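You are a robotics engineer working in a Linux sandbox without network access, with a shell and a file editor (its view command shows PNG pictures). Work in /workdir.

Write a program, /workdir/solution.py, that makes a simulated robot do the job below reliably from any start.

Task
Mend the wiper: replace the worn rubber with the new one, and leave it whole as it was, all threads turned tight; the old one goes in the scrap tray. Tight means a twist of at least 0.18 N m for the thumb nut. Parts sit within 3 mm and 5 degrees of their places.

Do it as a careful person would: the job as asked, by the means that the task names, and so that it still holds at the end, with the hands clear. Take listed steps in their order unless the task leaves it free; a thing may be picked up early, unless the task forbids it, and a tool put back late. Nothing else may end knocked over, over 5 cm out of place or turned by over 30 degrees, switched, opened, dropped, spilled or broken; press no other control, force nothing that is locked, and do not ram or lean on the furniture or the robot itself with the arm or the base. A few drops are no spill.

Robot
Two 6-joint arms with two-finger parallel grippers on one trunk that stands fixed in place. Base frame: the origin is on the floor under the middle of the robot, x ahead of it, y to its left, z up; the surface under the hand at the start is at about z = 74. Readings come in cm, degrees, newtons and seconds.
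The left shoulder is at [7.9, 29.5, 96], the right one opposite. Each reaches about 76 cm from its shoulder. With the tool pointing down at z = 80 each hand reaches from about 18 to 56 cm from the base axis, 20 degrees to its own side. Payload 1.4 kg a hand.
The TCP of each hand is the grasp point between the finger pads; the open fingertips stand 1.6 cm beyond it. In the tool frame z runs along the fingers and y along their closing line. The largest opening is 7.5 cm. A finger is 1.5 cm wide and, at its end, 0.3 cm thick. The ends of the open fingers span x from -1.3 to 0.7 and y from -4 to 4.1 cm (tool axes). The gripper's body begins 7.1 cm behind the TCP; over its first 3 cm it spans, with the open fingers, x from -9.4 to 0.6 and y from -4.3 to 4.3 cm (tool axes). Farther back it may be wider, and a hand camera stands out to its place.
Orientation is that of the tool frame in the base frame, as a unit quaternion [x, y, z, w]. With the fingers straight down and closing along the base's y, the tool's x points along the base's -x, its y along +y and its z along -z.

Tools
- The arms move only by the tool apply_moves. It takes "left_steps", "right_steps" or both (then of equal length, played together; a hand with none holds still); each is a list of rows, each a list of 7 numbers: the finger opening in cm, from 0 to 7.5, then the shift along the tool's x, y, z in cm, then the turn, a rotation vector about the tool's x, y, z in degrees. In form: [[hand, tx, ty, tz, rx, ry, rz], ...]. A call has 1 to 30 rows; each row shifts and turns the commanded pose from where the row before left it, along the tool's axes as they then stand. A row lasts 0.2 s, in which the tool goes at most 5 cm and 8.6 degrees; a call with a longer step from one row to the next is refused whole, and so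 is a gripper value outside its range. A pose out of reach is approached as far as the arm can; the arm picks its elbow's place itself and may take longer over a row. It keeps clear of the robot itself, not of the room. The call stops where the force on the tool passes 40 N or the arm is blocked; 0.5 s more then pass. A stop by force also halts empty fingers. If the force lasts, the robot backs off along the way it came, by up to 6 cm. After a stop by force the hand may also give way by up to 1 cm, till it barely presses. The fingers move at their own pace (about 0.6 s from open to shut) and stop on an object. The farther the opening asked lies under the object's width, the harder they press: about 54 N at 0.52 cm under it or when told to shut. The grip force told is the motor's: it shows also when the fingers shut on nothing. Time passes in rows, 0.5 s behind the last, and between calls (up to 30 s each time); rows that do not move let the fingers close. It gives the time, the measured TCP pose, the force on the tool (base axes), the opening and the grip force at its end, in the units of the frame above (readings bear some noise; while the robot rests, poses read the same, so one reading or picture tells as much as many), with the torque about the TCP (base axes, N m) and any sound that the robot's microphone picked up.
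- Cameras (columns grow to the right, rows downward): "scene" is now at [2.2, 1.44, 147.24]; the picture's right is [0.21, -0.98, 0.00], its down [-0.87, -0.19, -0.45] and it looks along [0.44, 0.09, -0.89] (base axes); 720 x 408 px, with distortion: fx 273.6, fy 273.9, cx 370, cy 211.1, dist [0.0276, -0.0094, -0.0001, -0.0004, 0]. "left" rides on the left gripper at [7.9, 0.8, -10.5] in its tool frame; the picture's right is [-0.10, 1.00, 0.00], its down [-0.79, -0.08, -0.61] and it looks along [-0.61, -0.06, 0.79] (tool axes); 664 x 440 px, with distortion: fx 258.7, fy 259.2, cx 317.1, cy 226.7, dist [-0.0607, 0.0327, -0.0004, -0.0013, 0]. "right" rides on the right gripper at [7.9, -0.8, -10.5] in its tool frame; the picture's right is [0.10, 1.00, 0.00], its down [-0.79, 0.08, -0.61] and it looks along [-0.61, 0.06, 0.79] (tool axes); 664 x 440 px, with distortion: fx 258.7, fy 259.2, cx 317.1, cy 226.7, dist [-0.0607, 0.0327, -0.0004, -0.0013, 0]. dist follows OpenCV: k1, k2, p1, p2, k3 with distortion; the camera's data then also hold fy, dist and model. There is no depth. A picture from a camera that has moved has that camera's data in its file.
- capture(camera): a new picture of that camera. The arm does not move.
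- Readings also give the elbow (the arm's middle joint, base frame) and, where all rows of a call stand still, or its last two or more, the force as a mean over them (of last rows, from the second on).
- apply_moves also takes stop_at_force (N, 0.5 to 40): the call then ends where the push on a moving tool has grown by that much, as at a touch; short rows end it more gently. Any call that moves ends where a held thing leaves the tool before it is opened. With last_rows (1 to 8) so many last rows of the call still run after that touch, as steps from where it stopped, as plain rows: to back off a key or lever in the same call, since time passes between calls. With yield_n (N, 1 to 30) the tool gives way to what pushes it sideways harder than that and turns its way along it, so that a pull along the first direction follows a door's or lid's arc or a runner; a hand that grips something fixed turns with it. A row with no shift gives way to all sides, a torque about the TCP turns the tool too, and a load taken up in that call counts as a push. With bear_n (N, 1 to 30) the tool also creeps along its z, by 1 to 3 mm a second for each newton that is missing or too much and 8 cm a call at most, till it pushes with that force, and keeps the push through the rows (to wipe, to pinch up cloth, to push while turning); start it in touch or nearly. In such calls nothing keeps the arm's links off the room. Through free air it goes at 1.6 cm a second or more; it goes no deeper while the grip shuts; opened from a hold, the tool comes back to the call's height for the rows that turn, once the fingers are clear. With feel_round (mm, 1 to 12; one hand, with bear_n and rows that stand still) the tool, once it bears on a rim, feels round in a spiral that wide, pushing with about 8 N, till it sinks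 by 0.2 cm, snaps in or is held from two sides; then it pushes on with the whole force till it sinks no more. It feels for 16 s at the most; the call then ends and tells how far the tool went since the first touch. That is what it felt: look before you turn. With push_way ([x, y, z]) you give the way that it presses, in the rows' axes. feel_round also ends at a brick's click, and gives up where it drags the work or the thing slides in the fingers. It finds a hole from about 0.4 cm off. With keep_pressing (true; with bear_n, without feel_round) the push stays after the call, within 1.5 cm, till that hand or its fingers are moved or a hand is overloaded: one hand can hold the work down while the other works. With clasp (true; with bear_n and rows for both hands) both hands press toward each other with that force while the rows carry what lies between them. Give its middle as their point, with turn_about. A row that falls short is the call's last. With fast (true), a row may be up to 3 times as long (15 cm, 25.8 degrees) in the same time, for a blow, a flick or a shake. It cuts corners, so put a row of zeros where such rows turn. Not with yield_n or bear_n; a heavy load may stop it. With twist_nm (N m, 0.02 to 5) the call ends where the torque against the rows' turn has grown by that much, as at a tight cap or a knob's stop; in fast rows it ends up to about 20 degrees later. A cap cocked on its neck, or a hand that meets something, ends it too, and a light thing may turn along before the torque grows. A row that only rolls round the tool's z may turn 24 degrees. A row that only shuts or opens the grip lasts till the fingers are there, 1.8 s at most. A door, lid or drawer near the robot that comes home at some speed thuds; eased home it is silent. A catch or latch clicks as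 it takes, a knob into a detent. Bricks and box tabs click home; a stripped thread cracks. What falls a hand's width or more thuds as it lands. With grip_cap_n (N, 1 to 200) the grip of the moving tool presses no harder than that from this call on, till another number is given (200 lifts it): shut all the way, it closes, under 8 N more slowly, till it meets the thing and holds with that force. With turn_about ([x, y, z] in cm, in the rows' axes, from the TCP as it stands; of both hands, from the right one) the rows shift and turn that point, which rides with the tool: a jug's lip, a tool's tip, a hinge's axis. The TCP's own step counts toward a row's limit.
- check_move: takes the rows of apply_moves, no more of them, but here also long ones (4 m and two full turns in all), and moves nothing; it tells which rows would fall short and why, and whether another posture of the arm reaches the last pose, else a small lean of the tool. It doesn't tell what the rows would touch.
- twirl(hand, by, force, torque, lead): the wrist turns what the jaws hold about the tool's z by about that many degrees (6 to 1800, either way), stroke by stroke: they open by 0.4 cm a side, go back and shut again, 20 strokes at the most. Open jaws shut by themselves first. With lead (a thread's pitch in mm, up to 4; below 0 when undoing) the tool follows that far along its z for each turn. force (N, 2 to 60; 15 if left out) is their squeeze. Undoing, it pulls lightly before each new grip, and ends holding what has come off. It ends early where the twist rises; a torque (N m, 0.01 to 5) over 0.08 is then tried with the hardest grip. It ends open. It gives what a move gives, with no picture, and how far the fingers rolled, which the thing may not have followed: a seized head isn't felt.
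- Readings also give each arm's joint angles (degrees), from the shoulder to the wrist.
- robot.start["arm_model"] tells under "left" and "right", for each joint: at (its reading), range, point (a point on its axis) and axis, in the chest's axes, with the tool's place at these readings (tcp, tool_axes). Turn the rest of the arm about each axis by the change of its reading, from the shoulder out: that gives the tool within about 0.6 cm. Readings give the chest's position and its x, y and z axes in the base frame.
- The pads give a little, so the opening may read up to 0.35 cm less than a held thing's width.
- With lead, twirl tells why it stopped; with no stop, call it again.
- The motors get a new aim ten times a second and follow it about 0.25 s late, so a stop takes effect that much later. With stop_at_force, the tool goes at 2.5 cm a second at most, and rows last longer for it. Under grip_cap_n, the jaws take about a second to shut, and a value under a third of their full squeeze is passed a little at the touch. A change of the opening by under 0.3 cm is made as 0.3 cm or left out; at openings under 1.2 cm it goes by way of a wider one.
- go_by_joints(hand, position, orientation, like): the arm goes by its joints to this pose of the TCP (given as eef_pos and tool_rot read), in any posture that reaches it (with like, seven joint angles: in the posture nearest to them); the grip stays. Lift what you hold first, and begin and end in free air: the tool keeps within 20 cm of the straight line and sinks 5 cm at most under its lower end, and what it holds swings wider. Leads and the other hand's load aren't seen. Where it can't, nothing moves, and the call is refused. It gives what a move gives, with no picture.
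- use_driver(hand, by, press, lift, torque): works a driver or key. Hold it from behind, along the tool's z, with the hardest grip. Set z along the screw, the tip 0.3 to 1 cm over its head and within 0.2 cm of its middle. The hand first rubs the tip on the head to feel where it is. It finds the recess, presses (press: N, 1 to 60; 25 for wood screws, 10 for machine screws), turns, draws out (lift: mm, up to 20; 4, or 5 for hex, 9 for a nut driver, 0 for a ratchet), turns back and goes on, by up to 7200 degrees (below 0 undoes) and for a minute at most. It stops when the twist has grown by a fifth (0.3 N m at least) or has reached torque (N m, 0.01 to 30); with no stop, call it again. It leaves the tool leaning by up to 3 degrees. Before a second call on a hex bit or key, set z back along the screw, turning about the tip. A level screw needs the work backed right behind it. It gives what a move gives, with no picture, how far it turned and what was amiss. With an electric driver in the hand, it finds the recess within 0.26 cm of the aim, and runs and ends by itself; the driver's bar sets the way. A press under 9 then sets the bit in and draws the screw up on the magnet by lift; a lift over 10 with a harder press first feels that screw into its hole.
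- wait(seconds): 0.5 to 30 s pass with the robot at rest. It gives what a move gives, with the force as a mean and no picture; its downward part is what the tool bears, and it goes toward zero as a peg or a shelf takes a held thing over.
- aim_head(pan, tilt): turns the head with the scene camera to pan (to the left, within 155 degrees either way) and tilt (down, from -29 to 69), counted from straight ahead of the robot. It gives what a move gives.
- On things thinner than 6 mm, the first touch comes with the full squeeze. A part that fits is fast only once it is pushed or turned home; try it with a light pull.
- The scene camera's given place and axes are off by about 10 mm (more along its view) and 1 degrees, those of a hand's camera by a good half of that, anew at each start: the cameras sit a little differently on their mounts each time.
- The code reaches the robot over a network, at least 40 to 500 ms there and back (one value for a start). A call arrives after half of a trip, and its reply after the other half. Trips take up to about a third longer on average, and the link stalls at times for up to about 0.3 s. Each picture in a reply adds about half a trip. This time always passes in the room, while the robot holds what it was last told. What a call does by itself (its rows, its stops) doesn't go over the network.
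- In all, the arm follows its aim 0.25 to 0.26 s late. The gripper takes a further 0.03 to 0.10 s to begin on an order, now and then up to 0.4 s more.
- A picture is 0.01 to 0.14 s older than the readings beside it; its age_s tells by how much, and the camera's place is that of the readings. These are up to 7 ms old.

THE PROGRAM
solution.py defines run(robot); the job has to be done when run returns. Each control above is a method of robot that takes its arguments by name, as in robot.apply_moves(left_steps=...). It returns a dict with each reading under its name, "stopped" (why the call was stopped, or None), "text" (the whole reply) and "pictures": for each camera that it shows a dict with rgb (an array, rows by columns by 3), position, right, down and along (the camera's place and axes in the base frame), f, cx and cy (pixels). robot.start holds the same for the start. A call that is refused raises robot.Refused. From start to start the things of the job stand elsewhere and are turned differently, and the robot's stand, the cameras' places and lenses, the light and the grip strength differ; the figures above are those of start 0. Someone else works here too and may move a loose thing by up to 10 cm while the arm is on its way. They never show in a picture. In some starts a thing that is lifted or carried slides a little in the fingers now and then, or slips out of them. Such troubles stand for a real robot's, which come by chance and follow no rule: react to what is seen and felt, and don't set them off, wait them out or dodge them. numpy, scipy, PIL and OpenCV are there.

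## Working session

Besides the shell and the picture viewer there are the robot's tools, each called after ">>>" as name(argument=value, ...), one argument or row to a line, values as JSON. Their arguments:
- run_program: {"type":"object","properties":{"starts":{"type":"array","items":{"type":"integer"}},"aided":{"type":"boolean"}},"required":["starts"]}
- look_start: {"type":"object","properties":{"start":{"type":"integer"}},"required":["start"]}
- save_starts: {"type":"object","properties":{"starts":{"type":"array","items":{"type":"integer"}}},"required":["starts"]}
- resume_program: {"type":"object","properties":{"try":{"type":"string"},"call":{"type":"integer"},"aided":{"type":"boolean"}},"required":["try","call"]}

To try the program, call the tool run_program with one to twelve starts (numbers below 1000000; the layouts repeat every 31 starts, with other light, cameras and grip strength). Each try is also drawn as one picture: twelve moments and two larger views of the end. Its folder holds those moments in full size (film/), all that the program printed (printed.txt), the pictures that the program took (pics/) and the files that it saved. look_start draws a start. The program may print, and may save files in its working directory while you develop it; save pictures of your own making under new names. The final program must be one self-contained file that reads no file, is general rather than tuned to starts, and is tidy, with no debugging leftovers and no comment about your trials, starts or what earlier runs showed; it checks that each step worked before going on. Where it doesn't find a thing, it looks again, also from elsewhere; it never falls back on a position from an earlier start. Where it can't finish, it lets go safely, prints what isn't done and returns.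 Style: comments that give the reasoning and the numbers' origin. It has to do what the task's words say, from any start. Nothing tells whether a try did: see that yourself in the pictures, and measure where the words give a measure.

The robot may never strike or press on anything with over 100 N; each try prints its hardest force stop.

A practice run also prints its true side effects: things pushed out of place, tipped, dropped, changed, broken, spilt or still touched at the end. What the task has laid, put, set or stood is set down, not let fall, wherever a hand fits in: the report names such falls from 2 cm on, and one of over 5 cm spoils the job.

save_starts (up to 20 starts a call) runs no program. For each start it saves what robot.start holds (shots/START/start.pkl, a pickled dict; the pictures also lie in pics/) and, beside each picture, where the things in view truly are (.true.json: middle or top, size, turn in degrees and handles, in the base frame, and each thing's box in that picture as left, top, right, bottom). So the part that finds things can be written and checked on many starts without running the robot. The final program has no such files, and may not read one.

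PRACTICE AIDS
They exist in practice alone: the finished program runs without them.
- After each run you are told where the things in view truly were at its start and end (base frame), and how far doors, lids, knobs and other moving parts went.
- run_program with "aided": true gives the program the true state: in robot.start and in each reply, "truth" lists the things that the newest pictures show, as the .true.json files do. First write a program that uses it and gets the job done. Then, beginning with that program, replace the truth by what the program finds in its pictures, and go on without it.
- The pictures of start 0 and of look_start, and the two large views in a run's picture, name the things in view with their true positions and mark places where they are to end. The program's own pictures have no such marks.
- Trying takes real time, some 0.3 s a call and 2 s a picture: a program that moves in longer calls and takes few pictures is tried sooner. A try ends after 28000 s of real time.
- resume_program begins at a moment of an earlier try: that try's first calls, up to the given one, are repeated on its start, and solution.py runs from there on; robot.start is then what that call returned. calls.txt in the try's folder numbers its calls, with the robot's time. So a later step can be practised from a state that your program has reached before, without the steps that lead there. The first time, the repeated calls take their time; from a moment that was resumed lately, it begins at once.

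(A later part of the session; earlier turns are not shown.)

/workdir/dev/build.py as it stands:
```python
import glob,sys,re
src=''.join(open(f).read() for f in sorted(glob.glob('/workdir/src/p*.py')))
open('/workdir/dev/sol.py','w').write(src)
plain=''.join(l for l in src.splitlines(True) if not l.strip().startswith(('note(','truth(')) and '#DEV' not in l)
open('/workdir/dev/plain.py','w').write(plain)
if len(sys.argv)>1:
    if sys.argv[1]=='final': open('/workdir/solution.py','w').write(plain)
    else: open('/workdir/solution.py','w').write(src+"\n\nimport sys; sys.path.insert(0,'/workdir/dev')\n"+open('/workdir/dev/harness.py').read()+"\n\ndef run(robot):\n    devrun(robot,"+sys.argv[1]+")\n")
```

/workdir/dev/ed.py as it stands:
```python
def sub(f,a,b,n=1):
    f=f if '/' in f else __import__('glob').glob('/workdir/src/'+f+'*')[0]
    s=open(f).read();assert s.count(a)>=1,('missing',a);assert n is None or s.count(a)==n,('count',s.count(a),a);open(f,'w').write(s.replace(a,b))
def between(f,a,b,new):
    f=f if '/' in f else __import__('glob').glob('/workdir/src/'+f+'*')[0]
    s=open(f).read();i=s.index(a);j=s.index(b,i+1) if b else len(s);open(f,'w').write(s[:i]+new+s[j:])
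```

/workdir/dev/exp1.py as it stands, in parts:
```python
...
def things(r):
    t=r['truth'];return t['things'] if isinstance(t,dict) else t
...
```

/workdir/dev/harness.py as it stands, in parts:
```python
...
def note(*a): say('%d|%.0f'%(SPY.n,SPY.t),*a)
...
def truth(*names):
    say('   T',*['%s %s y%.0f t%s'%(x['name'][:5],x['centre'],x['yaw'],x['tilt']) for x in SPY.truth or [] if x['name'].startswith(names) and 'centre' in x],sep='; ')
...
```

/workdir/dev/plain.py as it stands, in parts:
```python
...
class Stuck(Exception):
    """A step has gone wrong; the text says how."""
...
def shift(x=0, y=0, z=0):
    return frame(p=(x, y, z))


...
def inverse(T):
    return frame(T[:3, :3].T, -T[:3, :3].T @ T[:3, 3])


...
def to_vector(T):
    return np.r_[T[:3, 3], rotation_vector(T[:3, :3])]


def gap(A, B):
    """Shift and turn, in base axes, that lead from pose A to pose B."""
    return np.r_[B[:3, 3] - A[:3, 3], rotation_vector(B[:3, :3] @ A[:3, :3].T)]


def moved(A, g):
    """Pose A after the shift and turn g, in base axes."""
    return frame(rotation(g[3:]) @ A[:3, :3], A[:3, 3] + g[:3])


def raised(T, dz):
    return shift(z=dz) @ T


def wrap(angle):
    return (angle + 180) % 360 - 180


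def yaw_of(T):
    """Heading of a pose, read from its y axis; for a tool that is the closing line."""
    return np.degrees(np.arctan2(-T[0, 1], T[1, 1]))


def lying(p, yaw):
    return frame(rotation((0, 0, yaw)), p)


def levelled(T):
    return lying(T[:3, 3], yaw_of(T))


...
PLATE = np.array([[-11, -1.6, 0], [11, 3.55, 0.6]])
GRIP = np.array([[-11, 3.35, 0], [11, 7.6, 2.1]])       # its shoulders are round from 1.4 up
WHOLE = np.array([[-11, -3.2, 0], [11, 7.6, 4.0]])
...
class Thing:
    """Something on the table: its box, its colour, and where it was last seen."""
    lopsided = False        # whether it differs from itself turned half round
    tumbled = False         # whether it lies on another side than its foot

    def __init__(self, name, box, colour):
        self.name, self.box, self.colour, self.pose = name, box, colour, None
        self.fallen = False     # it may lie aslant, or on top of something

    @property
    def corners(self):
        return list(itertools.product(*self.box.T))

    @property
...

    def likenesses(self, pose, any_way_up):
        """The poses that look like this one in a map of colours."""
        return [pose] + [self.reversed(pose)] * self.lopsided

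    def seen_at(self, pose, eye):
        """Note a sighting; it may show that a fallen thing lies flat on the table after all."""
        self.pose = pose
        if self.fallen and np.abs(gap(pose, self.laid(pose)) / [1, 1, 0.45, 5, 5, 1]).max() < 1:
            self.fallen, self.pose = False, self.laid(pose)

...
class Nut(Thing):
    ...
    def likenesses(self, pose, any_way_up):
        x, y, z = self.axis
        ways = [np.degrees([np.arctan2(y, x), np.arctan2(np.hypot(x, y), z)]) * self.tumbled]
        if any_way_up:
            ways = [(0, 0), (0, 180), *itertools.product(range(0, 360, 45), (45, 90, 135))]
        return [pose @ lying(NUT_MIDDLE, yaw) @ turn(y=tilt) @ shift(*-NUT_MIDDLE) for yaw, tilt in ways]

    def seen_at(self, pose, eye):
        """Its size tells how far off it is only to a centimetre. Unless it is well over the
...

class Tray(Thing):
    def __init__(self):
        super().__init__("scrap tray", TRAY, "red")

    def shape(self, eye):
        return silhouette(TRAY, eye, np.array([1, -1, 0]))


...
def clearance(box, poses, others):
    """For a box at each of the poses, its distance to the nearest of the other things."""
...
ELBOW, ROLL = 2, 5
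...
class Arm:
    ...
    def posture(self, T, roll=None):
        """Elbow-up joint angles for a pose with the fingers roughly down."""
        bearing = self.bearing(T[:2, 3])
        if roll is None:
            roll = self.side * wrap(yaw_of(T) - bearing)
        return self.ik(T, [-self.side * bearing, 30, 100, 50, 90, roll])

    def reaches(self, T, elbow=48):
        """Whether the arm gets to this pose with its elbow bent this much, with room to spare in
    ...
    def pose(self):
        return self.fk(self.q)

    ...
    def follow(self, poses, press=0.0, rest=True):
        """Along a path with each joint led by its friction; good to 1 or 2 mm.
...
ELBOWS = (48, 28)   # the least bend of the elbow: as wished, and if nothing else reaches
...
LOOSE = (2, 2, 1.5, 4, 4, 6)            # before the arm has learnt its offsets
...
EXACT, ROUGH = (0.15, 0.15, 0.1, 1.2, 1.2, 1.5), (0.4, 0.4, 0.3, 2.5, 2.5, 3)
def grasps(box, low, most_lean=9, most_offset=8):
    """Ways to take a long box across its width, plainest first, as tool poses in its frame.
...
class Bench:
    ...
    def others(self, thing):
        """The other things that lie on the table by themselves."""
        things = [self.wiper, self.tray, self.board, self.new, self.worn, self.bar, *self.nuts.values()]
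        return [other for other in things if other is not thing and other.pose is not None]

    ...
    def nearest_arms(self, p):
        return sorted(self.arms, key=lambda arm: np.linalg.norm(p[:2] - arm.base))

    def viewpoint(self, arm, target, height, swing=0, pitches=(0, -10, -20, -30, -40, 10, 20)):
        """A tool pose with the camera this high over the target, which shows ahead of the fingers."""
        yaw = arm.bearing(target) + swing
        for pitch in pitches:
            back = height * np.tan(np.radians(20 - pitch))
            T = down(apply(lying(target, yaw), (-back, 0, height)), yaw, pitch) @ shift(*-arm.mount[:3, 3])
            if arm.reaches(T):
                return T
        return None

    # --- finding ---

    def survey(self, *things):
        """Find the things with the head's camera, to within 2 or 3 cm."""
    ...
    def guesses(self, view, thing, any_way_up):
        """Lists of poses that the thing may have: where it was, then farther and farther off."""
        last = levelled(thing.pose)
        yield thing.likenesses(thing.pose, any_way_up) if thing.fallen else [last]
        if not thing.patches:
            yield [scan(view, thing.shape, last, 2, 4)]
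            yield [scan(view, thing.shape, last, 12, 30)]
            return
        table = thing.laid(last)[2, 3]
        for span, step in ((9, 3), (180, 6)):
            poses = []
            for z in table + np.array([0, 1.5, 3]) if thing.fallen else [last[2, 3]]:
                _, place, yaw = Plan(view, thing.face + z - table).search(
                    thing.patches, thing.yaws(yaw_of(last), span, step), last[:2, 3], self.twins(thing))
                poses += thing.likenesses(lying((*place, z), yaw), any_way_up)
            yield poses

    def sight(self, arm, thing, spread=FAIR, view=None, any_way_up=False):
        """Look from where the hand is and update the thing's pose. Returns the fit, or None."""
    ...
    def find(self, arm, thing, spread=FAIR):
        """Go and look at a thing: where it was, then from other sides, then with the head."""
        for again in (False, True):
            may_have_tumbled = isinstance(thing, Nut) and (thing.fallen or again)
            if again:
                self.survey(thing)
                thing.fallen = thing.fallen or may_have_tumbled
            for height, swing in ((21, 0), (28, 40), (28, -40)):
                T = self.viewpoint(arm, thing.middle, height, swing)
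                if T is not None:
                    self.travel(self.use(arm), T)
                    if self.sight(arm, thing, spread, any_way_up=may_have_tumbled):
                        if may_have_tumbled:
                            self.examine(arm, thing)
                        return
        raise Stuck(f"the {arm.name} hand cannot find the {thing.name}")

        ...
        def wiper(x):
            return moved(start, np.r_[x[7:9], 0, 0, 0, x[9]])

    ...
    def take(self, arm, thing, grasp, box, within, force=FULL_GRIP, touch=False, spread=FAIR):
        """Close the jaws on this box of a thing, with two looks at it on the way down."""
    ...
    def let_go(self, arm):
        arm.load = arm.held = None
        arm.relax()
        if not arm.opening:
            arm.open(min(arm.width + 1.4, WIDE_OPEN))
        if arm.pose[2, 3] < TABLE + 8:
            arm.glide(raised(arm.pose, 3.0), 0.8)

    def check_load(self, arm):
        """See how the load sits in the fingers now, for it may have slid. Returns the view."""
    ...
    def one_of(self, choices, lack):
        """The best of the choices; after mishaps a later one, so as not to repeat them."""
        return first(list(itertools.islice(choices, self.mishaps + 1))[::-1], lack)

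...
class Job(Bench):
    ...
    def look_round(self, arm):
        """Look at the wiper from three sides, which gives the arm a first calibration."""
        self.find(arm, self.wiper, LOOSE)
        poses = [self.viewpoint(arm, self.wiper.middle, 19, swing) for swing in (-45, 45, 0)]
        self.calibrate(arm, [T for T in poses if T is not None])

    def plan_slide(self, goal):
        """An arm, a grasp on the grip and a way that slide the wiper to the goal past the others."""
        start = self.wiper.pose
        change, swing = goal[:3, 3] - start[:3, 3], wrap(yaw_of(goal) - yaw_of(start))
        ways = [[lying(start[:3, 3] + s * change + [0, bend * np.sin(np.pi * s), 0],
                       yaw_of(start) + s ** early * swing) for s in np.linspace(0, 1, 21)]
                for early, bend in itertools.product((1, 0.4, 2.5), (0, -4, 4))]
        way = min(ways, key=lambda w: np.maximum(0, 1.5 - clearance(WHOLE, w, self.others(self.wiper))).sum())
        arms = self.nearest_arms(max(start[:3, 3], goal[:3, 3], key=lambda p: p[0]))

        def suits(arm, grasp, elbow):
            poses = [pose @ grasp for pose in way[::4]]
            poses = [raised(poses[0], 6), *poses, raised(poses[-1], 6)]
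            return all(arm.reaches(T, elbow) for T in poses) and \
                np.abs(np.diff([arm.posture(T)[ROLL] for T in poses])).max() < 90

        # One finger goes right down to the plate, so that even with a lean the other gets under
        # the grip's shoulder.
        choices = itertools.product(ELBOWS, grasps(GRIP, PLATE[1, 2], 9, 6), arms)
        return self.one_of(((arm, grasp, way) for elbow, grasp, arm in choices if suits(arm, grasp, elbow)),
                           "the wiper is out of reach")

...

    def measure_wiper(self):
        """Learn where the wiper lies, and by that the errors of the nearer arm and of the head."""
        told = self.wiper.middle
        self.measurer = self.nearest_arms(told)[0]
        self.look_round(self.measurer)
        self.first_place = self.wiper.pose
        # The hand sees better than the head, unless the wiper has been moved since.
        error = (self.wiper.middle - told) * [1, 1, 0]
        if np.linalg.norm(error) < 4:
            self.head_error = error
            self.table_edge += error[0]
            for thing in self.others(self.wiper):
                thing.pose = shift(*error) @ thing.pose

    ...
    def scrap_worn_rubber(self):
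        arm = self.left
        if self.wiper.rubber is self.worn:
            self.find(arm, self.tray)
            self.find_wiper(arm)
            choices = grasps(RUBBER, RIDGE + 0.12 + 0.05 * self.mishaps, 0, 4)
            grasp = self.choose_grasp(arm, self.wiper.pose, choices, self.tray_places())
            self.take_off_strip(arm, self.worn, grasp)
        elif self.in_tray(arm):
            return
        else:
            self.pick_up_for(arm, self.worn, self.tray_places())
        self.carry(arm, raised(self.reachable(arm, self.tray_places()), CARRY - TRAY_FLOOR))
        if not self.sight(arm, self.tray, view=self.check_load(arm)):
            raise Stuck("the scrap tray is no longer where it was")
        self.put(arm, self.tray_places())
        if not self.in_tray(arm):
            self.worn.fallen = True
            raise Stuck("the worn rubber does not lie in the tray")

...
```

```bash
cd /workdir/dev; python3 - <<'E'
from ed import *
# tray: look from higher up; an unseen length stays as it was
sub('p2','''    tumbled = False         # whether it lies on another side than its foot
''','''    tumbled = False         # whether it lies on another side than its foot
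    eye_height = 21         # from there a hand's camera takes in the whole of it
''')
sub('p2','''class Tray(Thing):
''','''class Tray(Thing):
    eye_height = 28

''')
sub('p4','for height, swing in ((21, 0), (28, 40), (28, -40)):','for height, swing in ((thing.eye_height, 0), (28, 40), (28, -40)):')
sub('p4','''            return None
        thing.seen_at(''','''            return None
        if fit.covariance[0, 0] > 0.6 ** 2:     # no end is in sight, so nothing is new lengthwise
            fit.pose = fit.pose @ shift((inverse(fit.pose) @ thing.pose)[0, 3])
            note('lengthwise kept', np.sqrt(fit.covariance[0, 0]))
        thing.seen_at(''')
sub('p5','''        if not self.sight(arm, self.tray, view=self.check_load(arm)):
            raise''','''        before, seen = self.tray.middle, self.sight(arm, self.tray, view=self.check_load(arm))
        if not seen or np.linalg.norm(self.tray.middle - before) > 2:
            raise''')
# a rubber is tried both ways round when it is looked for
sub('p4','''        yield thing.likenesses(thing.pose, any_way_up) if thing.fallen else [last]
''','''        yield thing.likenesses(thing.pose, any_way) if thing.fallen or any_way else [last]
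''')
sub('p4','any_way_up=may_have_tumbled','any_way=may_have_tumbled or thing.lopsided')
sub('p4','any_way_up','any_way',None)
sub('p2','any_way_up','any_way',None)
sub('/workdir/dev/harness.py','any_way_up','any_way',None)
between('p5','    def plan_slide(self, goal):','    def measure_wiper(self):','''    def way_to(self, goal):
        """Poses along which the wiper slides to the goal past the other things."""
        start = self.wiper.pose
        change, swing = goal[:3, 3] - start[:3, 3], wrap(yaw_of(goal) - yaw_of(start))
        ways = [[lying(start[:3, 3] + s * change + [0, bend * np.sin(np.pi * s), 0],
                       yaw_of(start) + s ** early * swing) for s in np.linspace(0, 1, 21)]
                for early, bend in itertools.product((1, 0.4, 2.5), (0, -4, 4))]
        return min(ways, key=lambda w: np.maximum(0, 1.5 - clearance(WHOLE, w, self.others(self.wiper))).sum())

    def as_last_seen(self, way):
        """The way from where the wiper was last seen. The two arms see it up to 4 cm and 6 degrees
        apart; with more, it has been moved."""
        offset = gap(way[0], levelled(self.wiper.pose))
        if np.linalg.norm(offset[:3]) > 4.5 or abs(offset[5]) > 10:
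            raise Stuck("the wiper is no longer where it was")
        return [moved(pose, offset) for pose in way]

    def grasp_for_slide(self, way, arms):
        """One of the arms, and a grasp on the grip that it can keep all the way. One finger goes
        right down to the plate, so that even with a lean the other gets under the grip's shoulder."""
        def suits(arm, grasp, elbow):
            poses = [pose @ grasp for pose in way[::4]]
            poses = [raised(poses[0], 6), *poses, raised(poses[-1], 6)]
            return all(arm.reaches(T, elbow) for T in poses) and \\
                np.abs(np.diff([arm.posture(T)[ROLL] for T in poses])).max() < 90

        choices = itertools.product(ELBOWS, grasps(GRIP, PLATE[1, 2], 9, 6), arms)
        return self.one_of(((arm, grasp) for elbow, grasp, arm in choices if suits(arm, grasp, elbow)),
                           "the wiper is out of reach")

    def slide_wiper(self, goal):
        """Slide it to a pose given as the arm that measured it first sees it."""
        for _ in range(4):
            self.find(self.measurer, self.wiper)
            error = gap(self.wiper.pose, goal)
            note('slid', error)
            truth('wiper h', 'scrap t', 'spare', 'new')
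            if np.linalg.norm(error[:2]) < 2 and abs(error[5]) < 10:
                return
            way, far_end = self.way_to(goal), max(self.wiper.pose, goal, key=lambda pose: pose[0, 3])
            arm, grasp = self.grasp_for_slide(way, self.nearest_arms(far_end[:3, 3]))
            note('slide', arm.name, to_vector(grasp))
            if arm is not self.measurer:
                self.find(arm, self.wiper, LOOSE)
                if not arm.offsets.any():
                    self.look_round(arm)
                arm, grasp = self.grasp_for_slide(self.as_last_seen(way), [arm])
                note('slide', arm.name, to_vector(grasp))
            self.take(arm, self.wiper, grasp, GRIP, ROUGH, 30)
            arm.follow([pose @ inverse(arm.held) for pose in self.as_last_seen(way)[1:]])
            self.wiper.pose = levelled(arm.pose @ arm.held)
            self.let_go(arm)
        raise Stuck("the wiper does not slide to its place")

''')
sub('p5','''        """Look at the wiper from three sides, which gives the arm a first calibration."""
        self.find(arm, self.wiper, LOOSE)
''','''        """Look at the wiper from three sides, which gives the arm a first calibration."""
''')
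sub('p5','''        self.look_round(self.measurer)
''','''        self.find(self.measurer, self.wiper, LOOSE)
        self.look_round(self.measurer)
''')
E
python3 build.py None; python3 lint.py plain.py; grep -n "any_way" ../src/*.py; sed -n '/def guesses/,/def examine/p' ../src/p4_job.py
```

```text
undefined set()
no attr set()
unused ['run']
long [1608]
../src/p2_things.py:113:    def likenesses(self, pose, any_way):
../src/p2_things.py:193:    def likenesses(self, pose, any_way):
../src/p2_things.py:196:        if any_way:
../src/p4_job.py:137:    def guesses(self, view, thing, any_way):
../src/p4_job.py:140:        yield thing.likenesses(thing.pose, any_way) if thing.fallen or any_way else [last]
../src/p4_job.py:151:                poses += thing.likenesses(lying((*place, z), yaw), any_way)
../src/p4_job.py:154:    def sight(self, arm, thing, spread=FAIR, view=None, any_way=False):
../src/p4_job.py:158:        for guesses in self.guesses(view, thing, any_way):
../src/p4_job.py:186:                    if self.sight(arm, thing, spread, any_way=may_have_tumbled or thing.lopsided):
../src/p4_job.py:199:            seen = self.sight(arm, nut, any_way=True)
    def guesses(self, view, thing, any_way):
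        """Lists of poses that the thing may have: where it was, then farther and farther off."""
        last = levelled(thing.pose)
        yield thing.likenesses(thing.pose, any_way) if thing.fallen or any_way else [last]
        if not thing.patches:
            yield [scan(view, thing.shape, last, 2, 4)]
            yield [scan(view, thing.shape, last, 12, 30)]
            return
        table = thing.laid(last)[2, 3]
        for span, step in ((9, 3), (180, 6)):
            poses = []
            for z in table + np.array([0, 1.5, 3]) if thing.fallen else [last[2, 3]]:
                _, place, yaw = Plan(view, thing.face + z - table).search(
                    thing.patches, thing.yaws(yaw_of(last), span, step), last[:2, 3], self.twins(thing))
                poses += thing.likenesses(lying((*place, z), yaw), any_way)
            yield poses

    def sight(self, arm, thing, spread=FAIR, view=None, any_way=False):
        """Look from where the hand is and update the thing's pose. Returns the fit, or None."""
        view, fits, fitter = view or arm.look(), [], Fit if isinstance(thing, Nut) else best_fit
        spread = FALLEN if thing.fallen else spread
        for guesses in self.guesses(view, thing, any_way):
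            fits += [fitter(view, thing.shape, guess, spread) for guess in guesses]
            for fit, twin in itertools.product(fits, self.twins(thing)):
                if np.linalg.norm(fit.pose[:2, 3] - twin[:2]) < 3.5:
                    fit.share = fit.merit = 0
            fit = max(fits, key=lambda fit: fit.merit)
            if fit.share > 0.75:
                break
        note('sight', thing.name, gap(thing.pose, fit.pose), '%.2f %d' % (fit.share, fit.count))
        if fit.share < SEEN:
            return None
        if fit.covariance[0, 0] > 0.6 ** 2:     # no end is in sight, so nothing is new lengthwise
            fit.pose = fit.pose @ shift((inverse(fit.pose) @ thing.pose)[0, 3])
            note('lengthwise kept', np.sqrt(fit.covariance[0, 0]))
        thing.seen_at(fit.pose, view.camera[:3, 3])
        return fit

    def find(self, arm, thing, spread=FAIR):
        """Go and look at a thing: where it was, then from other sides, then with the head."""
        for again in (False, True):
            may_have_tumbled = isinstance(thing, Nut) and (thing.fallen or again)
            if again:
                self.survey(thing)
                thing.fallen = thing.fallen or may_have_tumbled
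            for height, swing in ((thing.eye_height, 0), (28, 40), (28, -40)):
                T = self.viewpoint(arm, thing.middle, height, swing)
                if T is not None:
                    self.travel(self.use(arm), T)
                    if self.sight(arm, thing, spread, any_way=may_have_tumbled or thing.lopsided):
                        if may_have_tumbled:
                            self.examine(arm, thing)
                        return
        raise Stuck(f"the {arm.name} hand cannot find the {thing.name}")

    def examine(self, arm, nut):
```

```bash
cd /workdir/dev; python3 - <<'E'
from ed import *
sub('p4','''        """Look from where the hand is and update the thing's pose. Returns the fit, or None."""
''','''        """Look from where the hand is and update the thing's pose. Returns the fit, or None.
        With `any_way` a rubber may lie either way round, and a nut on any side."""
''')
sub('p4','''        if fit.covariance[0, 0] > 0.6 ** 2:     # no end is in sight, so nothing is new lengthwise
''','''        if fitter is best_fit and fit.covariance[0, 0] > 0.6 ** 2:
            # Neither end is in sight, so lengthwise it stays where it was.
''')
sub('p5','''        return min(ways, key=lambda w: np.maximum(0, 1.5 - clearance(WHOLE, w, self.others(self.wiper))).sum())
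''','''        others = self.others(self.wiper)
        return min(ways, key=lambda way: np.maximum(0, 1.5 - clearance(WHOLE, way, others)).sum())
''')
sub('p5','''        apart; with more, it has been moved."""
        offset = gap(way[0], levelled(self.wiper.pose))
        if np.linalg.norm(offset[:3]) > 4.5 or abs(offset[5]) > 10:
''','''        apart; with more it has been moved, unless they disagree like that every time."""
        offset, most = gap(way[0], levelled(self.wiper.pose)), 4.5 + self.mishaps
        if np.linalg.norm(offset[:3]) > most or abs(offset[5]) > 2 * most:
''')
E
python3 build.py None; python3 lint.py plain.py
```

```text
undefined set()
no attr set()
unused ['run']
long []
```

>>> run_program(
  starts=[3020,2040,2038,3007,3008,3009,3011,3013,3014,3016,3017,3019],
  aided=true,
)

```text
start 3020: the program ran to its end; ended at 1312 s after 738 calls; force stops 0; side effects: none; picture: runs/074_start3020/film.png
truly, at the start (base frame, cm): wiper handle middle [53.2, -5.6, 75.8], turned -59.0 degrees; new rubber middle [55.9, -23.7, 75.0], turned -177.0 degrees; clamp bar middle [50.6, -7.1, 76.0], turned -59.0 degrees; thumb nut middle [47.5, -1.9, 77.2], turned -59.0 degrees; thumb nut middle [53.6, -12.2, 77.2], turned -59.0 degrees; worn rubber middle [49.8, -7.6, 75.0], turned -59.0 degrees; scrap top [52.9, 24.5, 74.4], turned -109.0 degrees; spare rubber board middle [54.5, -27.5, 74.3], turned -90.0 degrees; scrap tray middle [52.9, 24.5, 75.1], turned -109.0 degrees
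truly, at the end (base frame, cm): wiper handle middle [51.8, -5.7, 75.8], turned -61.0 degrees; new rubber middle [48.4, -7.5, 75.0], turned -61.0 degrees; clamp bar middle [49.2, -7.3, 76.0], turned -60.0 degrees; thumb nut middle [46.3, -2.0, 77.2], turned -67.0 degrees; thumb nut middle [52.2, -12.4, 77.2], turned -69.0 degrees; worn rubber middle [53.1, 24.7, 74.8], turned -19.0 degrees; scrap top [53.0, 24.4, 74.4], turned -109.0 degrees; spare rubber board middle [54.5, -27.5, 74.3], turned -90.0 degrees; scrap tray middle [53.0, 24.4, 75.1], turned -109.0 degrees
The right nut is tight: the hand reads 0.36 N m.
The left nut is tight: the hand reads 0.41 N m.

start 2040: the program ran to its end; ended at 1481 s after 701 calls; force stops 0; side effects: none; picture: runs/074_start2040/film.png
truly, at the start (base frame, cm): wiper handle middle [50.2, -9.3, 75.8], turned -124.0 degrees; new rubber middle [53.0, -34.7, 75.0], turned 60.0 degrees; clamp bar middle [47.7, -7.6, 76.0], turned -124.0 degrees; thumb nut middle [51.0, -2.6, 77.2], turned -124.0 degrees; thumb nut middle [44.3, -12.6, 77.2], turned -124.0 degrees; worn rubber middle [46.9, -7.1, 75.0], turned -124.0 degrees; scrap top [63.5, 15.1, 74.4], turned -79.0 degrees; scrap tray middle [63.5, 15.1, 75.1], turned -79.0 degrees; spare rubber board middle [60.2, -39.9, 74.3], turned -109.0 degrees
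truly, at the end (base frame, cm): wiper handle middle [49.6, -9.1, 75.8], turned -123.0 degrees; new rubber middle [46.3, -6.8, 75.0], turned -123.0 degrees; clamp bar middle [47.0, -7.5, 76.0], turned -123.0 degrees; thumb nut middle [50.4, -2.4, 77.2], turned -107.0 degrees; thumb nut middle [43.8, -12.4, 77.2], turned -130.0 degrees; worn rubber middle [64.1, 14.9, 74.8], turned 10.0 degrees; scrap top [64.1, 15.0, 74.4], turned -79.0 degrees; spare rubber board middle [60.3, -39.9, 74.3], turned -109.0 degrees
Trying again, because the left hand is stopped or has lost the thumb nut.
Trying again, because the worn rubber does not lie in the tray.
The right nut is tight: the hand reads 0.43 N m.
The left nut is tight: the hand reads 0.36 N m.

start 2038: the program ran to its end; ended at 1176 s after 716 calls; force stops 0; side effects: none; picture: runs/074_start2038/film.png
truly, at the start (base frame, cm): wiper handle middle [46.6, 0.1, 75.8], turned -38.0 degrees; new rubber middle [56.9, -23.9, 75.0], turned 1.0 degrees; clamp bar middle [44.7, -2.3, 76.0], turned -38.0 degrees; thumb nut middle [40.0, 1.5, 77.2], turned -38.0 degrees; thumb nut middle [49.4, -6.0, 77.2], turned -38.0 degrees; worn rubber middle [44.1, -3.0, 75.0], turned -38.0 degrees; scrap top [58.6, 24.4, 74.4], turned -72.0 degrees; spare rubber board middle [58.3, -24.4, 74.3], turned -74.0 degrees; scrap tray middle [58.6, 24.4, 75.1], turned -72.0 degrees
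truly, at the end (base frame, cm): wiper handle middle [45.4, -0.3, 75.8], turned -40.0 degrees; new rubber middle [42.8, -3.3, 75.0], turned -40.0 degrees; clamp bar middle [43.5, -2.7, 76.0], turned -40.0 degrees; thumb nut middle [38.9, 1.3, 77.2], turned -31.0 degrees; thumb nut middle [48.1, -6.5, 77.2], turned -34.0 degrees; worn rubber middle [58.7, 24.2, 74.8], turned 17.0 degrees; scrap top [58.6, 24.4, 74.4], turned -72.0 degrees; scrap tray middle [58.6, 24.4, 75.1], turned -72.0 degrees; spare rubber board middle [58.3, -24.4, 74.3], turned -74.0 degrees
The right nut is tight: the hand reads 0.36 N m.
The left nut is tight: the hand reads 0.35 N m.

start 3007: the program ran to its end; ended at 1158 s after 665 calls; force stops 0; side effects: none; picture: runs/074_start3007/film.png
truly, at the start (base frame, cm): wiper handle middle [46.7, 8.8, 75.8], turned -35.0 degrees; new rubber middle [50.8, -11.7, 75.0], turned -27.0 degrees; clamp bar middle [45.0, 6.4, 76.0], turned -35.0 degrees; thumb nut middle [40.1, 9.9, 77.2], turned -35.0 degrees; thumb nut middle [49.9, 2.9, 77.2], turned -35.0 degrees; worn rubber middle [44.4, 5.6, 75.0], turned -35.0 degrees; scrap top [54.4, 27.3, 74.4], turned -87.0 degrees; spare rubber board middle [54.5, -17.5, 74.3], turned -90.0 degrees; scrap tray middle [54.4, 27.3, 75.1], turned -87.0 degrees
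truly, at the end (base frame, cm): wiper handle middle [46.6, 8.3, 75.8], turned -38.0 degrees; new rubber middle [44.1, 5.3, 75.0], turned -38.0 degrees; clamp bar middle [44.8, 5.9, 76.0], turned -37.0 degrees; thumb nut middle [40.0, 9.6, 77.2], turned -27.0 degrees; thumb nut middle [49.5, 2.3, 77.2], turned -27.0 degrees; worn rubber middle [54.9, 27.1, 74.8], turned 3.0 degrees; scrap top [54.4, 27.3, 74.4], turned -87.0 degrees; scrap tray middle [54.4, 27.3, 75.1], turned -87.0 degrees; spare rubber board middle [54.5, -17.5, 74.3], turned -90.0 degrees
The right nut is tight: the hand reads 0.38 N m.
The left nut is tight: the hand reads 0.34 N m.

start 3008: the program ran to its end; ended at 1266 s after 798 calls; force stops 0; side effects: none; picture: runs/074_start3008/film.png
truly, at the start (base frame, cm): wiper handle middle [48.3, 5.8, 75.8], turned -80.0 degrees; new rubber middle [50.3, -21.5, 75.0], turned -43.0 degrees; clamp bar middle [45.3, 5.3, 76.0], turned -80.0 degrees; thumb nut middle [44.3, 11.2, 77.2], turned -80.0 degrees; thumb nut middle [46.3, -0.7, 77.2], turned -80.0 degrees; worn rubber middle [44.4, 5.1, 75.0], turned -80.0 degrees; scrap top [53.6, 27.9, 74.4], turned -95.0 degrees; scrap tray middle [53.6, 27.9, 75.1], turned -95.0 degrees; spare rubber board middle [54.5, -25.0, 74.3], turned -89.0 degrees
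truly, at the end (base frame, cm): wiper handle middle [48.0, 5.2, 75.8], turned -82.0 degrees; new rubber middle [44.1, 4.8, 75.0], turned -82.0 degrees; clamp bar middle [45.0, 4.8, 76.0], turned -82.0 degrees; thumb nut middle [44.2, 10.7, 77.2], turned -67.0 degrees; thumb nut middle [45.8, -1.2, 77.2], turned -73.0 degrees; worn rubber middle [53.7, 28.1, 74.8], turned -5.0 degrees; scrap top [53.6, 27.9, 74.4], turned -95.0 degrees; scrap tray middle [53.6, 27.9, 75.1], turned -95.0 degrees; spare rubber board middle [54.5, -25.0, 74.3], turned -89.0 degrees
The right nut is tight: the hand reads 0.44 N m.
The left nut is tight: the hand reads 0.39 N m.

start 3009: the program ran to its end; ended at 1474 s after 679 calls; force stops 0; side effects: none; picture: runs/074_start3009/film.png
truly, at the start (base frame, cm): wiper handle middle [47.6, -0.8, 75.8], turned -126.0 degrees; new rubber middle [50.8, -28.1, 75.0], turned -131.0 degrees; clamp bar middle [45.1, 1.0, 76.0], turned -126.0 degrees; thumb nut middle [48.7, 5.9, 77.2], turned -126.0 degrees; thumb nut middle [41.6, -3.9, 77.2], turned -126.0 degrees; worn rubber middle [44.4, 1.5, 75.0], turned -126.0 degrees; scrap top [53.3, 23.3, 74.4], turned -78.0 degrees; scrap tray middle [53.3, 23.3, 75.1], turned -78.0 degrees; spare rubber board middle [53.0, -24.0, 74.3], turned -92.0 degrees
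truly, at the end (base frame, cm): wiper handle middle [46.4, -0.6, 75.8], turned -123.0 degrees; new rubber middle [43.1, 1.6, 75.0], turned -123.0 degrees; clamp bar middle [43.8, 1.0, 76.0], turned -123.0 degrees; thumb nut middle [47.1, 6.1, 77.2], turned -106.0 degrees; thumb nut middle [40.6, -4.0, 77.2], turned -117.0 degrees; worn rubber middle [53.2, 23.3, 74.8], turned 12.0 degrees; scrap top [53.3, 23.3, 74.4], turned -78.0 degrees; spare rubber board middle [53.0, -24.1, 74.3], turned -92.0 degrees; scrap tray middle [53.3, 23.3, 75.1], turned -78.0 degrees
The right nut is tight: the hand reads 0.35 N m.
The left nut is tight: the hand reads 0.33 N m.

start 3011: the program ran to its end; ended at 1232 s after 631 calls; force stops 0; side effects: none; picture: runs/074_start3011/film.png
truly, at the start (base frame, cm): wiper handle middle [42.8, -4.0, 75.8], turned -123.0 degrees; new rubber middle [50.3, -29.3, 75.0], turned -85.0 degrees; clamp bar middle [40.2, -2.4, 76.0], turned -123.0 degrees; thumb nut middle [43.5, 2.7, 77.2], turned -123.0 degrees; thumb nut middle [37.0, -7.4, 77.2], turned -123.0 degrees; worn rubber middle [39.4, -1.9, 75.0], turned -123.0 degrees; scrap top [51.8, 19.4, 74.4], turned -87.0 degrees; scrap tray middle [51.8, 19.4, 75.1], turned -87.0 degrees; spare rubber board middle [54.5, -32.5, 74.3], turned -90.0 degrees
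truly, at the end (base frame, cm): wiper handle middle [42.4, -3.8, 75.8], turned -121.0 degrees; new rubber middle [39.0, -1.8, 75.0], turned -121.0 degrees; clamp bar middle [39.9, -2.3, 76.0], turned -121.0 degrees; thumb nut middle [43.0, 2.9, 77.2], turned -109.0 degrees; thumb nut middle [36.8, -7.4, 77.2], turned -117.0 degrees; worn rubber middle [52.5, 19.4, 74.8], turned 3.0 degrees; scrap top [51.8, 19.4, 74.4], turned -87.0 degrees; spare rubber board middle [54.5, -32.5, 74.3], turned -90.0 degrees; scrap tray middle [51.8, 19.4, 75.1], turned -87.0 degrees
The right nut is tight: the hand reads 0.37 N m.
The left nut is tight: the hand reads 0.33 N m.

start 3013: the program ran to its end; ended at 1383 s after 760 calls; force stops 0; side effects: none; picture: runs/074_start3013/film.png
truly, at the start (base frame, cm): wiper handle middle [43.3, -11.6, 75.8], turned -111.0 degrees; new rubber middle [47.4, -31.6, 75.0], turned -6.0 degrees; clamp bar middle [40.5, -10.5, 76.0], turned -111.0 degrees; thumb nut middle [42.7, -5.0, 77.2], turned -111.0 degrees; thumb nut middle [38.3, -16.1, 77.2], turned -111.0 degrees; worn rubber middle [39.6, -10.2, 75.0], turned -111.0 degrees; scrap top [58.7, 14.1, 74.4], turned -84.0 degrees; spare rubber board middle [57.8, -34.9, 74.3], turned -92.0 degrees; scrap tray middle [58.7, 14.1, 75.1], turned -84.0 degrees
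truly, at the end (base frame, cm): wiper handle middle [43.2, -11.1, 75.8], turned -111.0 degrees; new rubber middle [39.7, -9.6, 75.0], turned -111.0 degrees; clamp bar middle [40.4, -10.0, 76.0], turned -111.0 degrees; thumb nut middle [42.6, -4.4, 77.2], turned -126.0 degrees; thumb nut middle [38.3, -15.6, 77.2], turned -124.0 degrees; worn rubber middle [58.9, 13.8, 74.8], turned 5.0 degrees; scrap top [58.9, 14.0, 74.4], turned -84.0 degrees; spare rubber board middle [57.8, -34.9, 74.3], turned -92.0 degrees; scrap tray middle [58.9, 14.0, 75.1], turned -84.0 degrees
The right nut is tight: the hand reads 0.34 N m.
The left nut is tight: the hand reads 0.35 N m.

start 3014: the program ran to its end; ended at 1467 s after 739 calls; force stops 0; side effects: none; picture: runs/074_start3014/film.png
truly, at the start (base frame, cm): wiper handle middle [41.1, 0.9, 75.8], turned -116.0 degrees; new rubber middle [48.2, -29.7, 75.0], turned 23.0 degrees; clamp bar middle [38.4, 2.2, 76.0], turned -116.0 degrees; thumb nut middle [41.0, 7.6, 77.2], turned -116.0 degrees; thumb nut middle [35.7, -3.2, 77.2], turned -116.0 degrees; worn rubber middle [37.5, 2.6, 75.0], turned -116.0 degrees; scrap top [51.3, 21.2, 74.4], turned -88.0 degrees; scrap tray middle [51.3, 21.2, 75.1], turned -88.0 degrees; spare rubber board middle [53.3, -29.9, 74.3], turned -111.0 degrees
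truly, at the end (base frame, cm): wiper handle middle [40.2, 0.7, 75.8], turned -115.0 degrees; new rubber middle [36.7, 2.4, 75.0], turned -115.0 degrees; clamp bar middle [37.4, 1.8, 76.0], turned -115.0 degrees; thumb nut middle [40.0, 7.4, 77.2], turned 159.0 degrees; thumb nut middle [34.9, -3.5, 77.2], turned -112.0 degrees; worn rubber middle [51.5, 21.1, 74.8], turned 2.0 degrees; scrap top [51.3, 21.2, 74.4], turned -88.0 degrees; spare rubber board middle [53.3, -29.9, 74.3], turned -111.0 degrees; scrap tray middle [51.3, 21.2, 75.1], turned -88.0 degrees
Trying again, because the thumb nut lies out of the left arm's reach.
The right nut is tight: the hand reads 0.35 N m.
The left nut is tight: the hand reads 0.36 N m.

start 3016: the program ran to its end; ended at 1421 s after 681 calls; force stops 0; side effects: none; picture: runs/074_start3016/film.png
truly, at the start (base frame, cm): wiper handle middle [41.0, -15.2, 75.8], turned -121.0 degrees; new rubber middle [51.0, -32.0, 75.0], turned 178.0 degrees; clamp bar middle [38.4, -13.6, 76.0], turned -121.0 degrees; thumb nut middle [41.5, -8.5, 77.2], turned -121.0 degrees; thumb nut middle [35.3, -18.7, 77.2], turned -121.0 degrees; worn rubber middle [37.6, -13.1, 75.0], turned -121.0 degrees; scrap top [53.5, 13.0, 74.4], turned -81.0 degrees; spare rubber board middle [53.1, -38.0, 74.3], turned -91.0 degrees; scrap tray middle [53.5, 13.0, 75.1], turned -81.0 degrees
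truly, at the end (base frame, cm): wiper handle middle [40.7, -14.5, 75.8], turned -121.0 degrees; new rubber middle [37.3, -12.4, 75.0], turned -121.0 degrees; clamp bar middle [38.0, -13.1, 76.0], turned -121.0 degrees; thumb nut middle [41.2, -7.8, 77.2], turned -121.0 degrees; thumb nut middle [35.0, -18.1, 77.2], turned -124.0 degrees; worn rubber middle [53.4, 12.9, 74.8], turned 9.0 degrees; scrap top [53.5, 13.0, 74.4], turned -81.0 degrees; spare rubber board middle [53.1, -37.9, 74.3], turned -91.0 degrees; scrap tray middle [53.5, 13.0, 75.1], turned -81.0 degrees
The right nut is tight: the hand reads 0.35 N m.
The left nut is tight: the hand reads 0.37 N m.

start 3017: the program ran to its end; ended at 1159 s after 674 calls; force stops 0; side effects: none; picture: runs/074_start3017/film.png
truly, at the start (base frame, cm): wiper handle middle [40.7, -1.1, 75.8], turned -90.0 degrees; new rubber middle [51.9, -28.2, 75.0], turned -125.0 degrees; clamp bar middle [37.7, -1.1, 76.0], turned -90.0 degrees; thumb nut middle [37.7, 4.9, 77.2], turned -90.0 degrees; thumb nut middle [37.7, -7.1, 77.2], turned -90.0 degrees; worn rubber middle [36.7, -1.1, 75.0], turned -90.0 degrees; scrap top [53.3, 24.6, 74.4], turned -79.0 degrees; scrap tray middle [53.3, 24.6, 75.1], turned -79.0 degrees; spare rubber board middle [52.0, -22.3, 74.3], turned -94.0 degrees
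truly, at the end (base frame, cm): wiper handle middle [40.1, -0.8, 75.8], turned -90.0 degrees; new rubber middle [36.1, -0.7, 75.0], turned -90.0 degrees; clamp bar middle [37.1, -0.9, 76.0], turned -90.0 degrees; thumb nut middle [37.0, 5.2, 77.2], turned -105.0 degrees; thumb nut middle [37.1, -6.8, 77.2], turned -91.0 degrees; worn rubber middle [53.3, 24.7, 74.8], turned 11.0 degrees; scrap top [53.3, 24.6, 74.4], turned -79.0 degrees; spare rubber board middle [52.0, -22.3, 74.3], turned -94.0 degrees; scrap tray middle [53.3, 24.6, 75.1], turned -79.0 degrees
The right nut is tight: the hand reads 0.44 N m.
The left nut is tight: the hand reads 0.38 N m.

start 3019: the program ran to its end; ended at 1193 s after 740 calls; force stops 0; side effects: none; picture: runs/074_start3019/film.png
truly, at the start (base frame, cm): wiper handle middle [49.2, -4.1, 75.8], turned -70.0 degrees; new rubber middle [55.7, -26.3, 75.0], turned -177.0 degrees; clamp bar middle [46.4, -5.1, 76.0], turned -70.0 degrees; thumb nut middle [44.4, 0.5, 77.2], turned -70.0 degrees; thumb nut middle [48.4, -10.8, 77.2], turned -70.0 degrees; worn rubber middle [45.5, -5.4, 75.0], turned -70.0 degrees; scrap top [56.2, 23.5, 74.4], turned -115.0 degrees; scrap tray middle [56.2, 23.5, 75.1], turned -115.0 degrees
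truly, at the end (base frame, cm): wiper handle middle [48.5, -4.4, 75.8], turned -71.0 degrees; new rubber middle [44.8, -5.6, 75.0], turned -71.0 degrees; clamp bar middle [45.7, -5.4, 76.0], turned -71.0 degrees; thumb nut middle [43.7, 0.3, 77.2], turned -59.0 degrees; thumb nut middle [47.5, -11.1, 77.2], turned -69.0 degrees; worn rubber middle [56.3, 23.5, 74.8], turned -25.0 degrees; scrap top [56.1, 23.5, 74.4], turned -115.0 degrees; scrap tray middle [56.1, 23.5, 75.1], turned -115.0 degrees; spare rubber board middle [57.7, -26.7, 74.3], turned -92.0 degrees
The right nut is tight: the hand reads 0.34 N m.
The left nut is tight: the hand reads 0.38 N m.
```

```bash
cd /workdir && python3 dev/build.py final && cp solution.py dev/final_075.py && wc solution.py && grep -nE "note\(|truth|#DEV|open\(|pickle|imwrite" solution.py; cd dev && python3 lint.py plain.py; ls
```

```text
 1990 12097 96300 solution.py
994:    def open(self, width):
1367:            arm.open(min(arm.width + 1.4, WIDE_OPEN))
1712:        arm.open(NUT_OPEN)
undefined set()
no attr set()
unused ['run']
long []
__pycache__
a1.py
a2.py
a3.py
a4.py
a5.py
arm1.py
arm2.py
arm3.py
base.py
bench.py
build.py
bundle.py
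calib.py
calib2.py
draw.py
ed.py
exp1.py
exp_tray.py
final_069.py
final_075.py
finger.pkl
finger2.pkl
fingerfit.py
fingerfit2.py
harness.py
jumps.py
kin.py
layouts.py
lifts.py
lint.py
mont.py
mountfit.py
nuteval.py
nutset.py
nutshow.py
off.py
p4_old.py
pics.py
plain.py
plot.py
show.py
show2.py
show3.py
sol.py
t_mount.py
t_mount2.py
t_mount3.py
t_nut.py
t_occ.py
t_plan.py
t_tumble.py
t_tumble2.py
vis0.py
vis1.py
```

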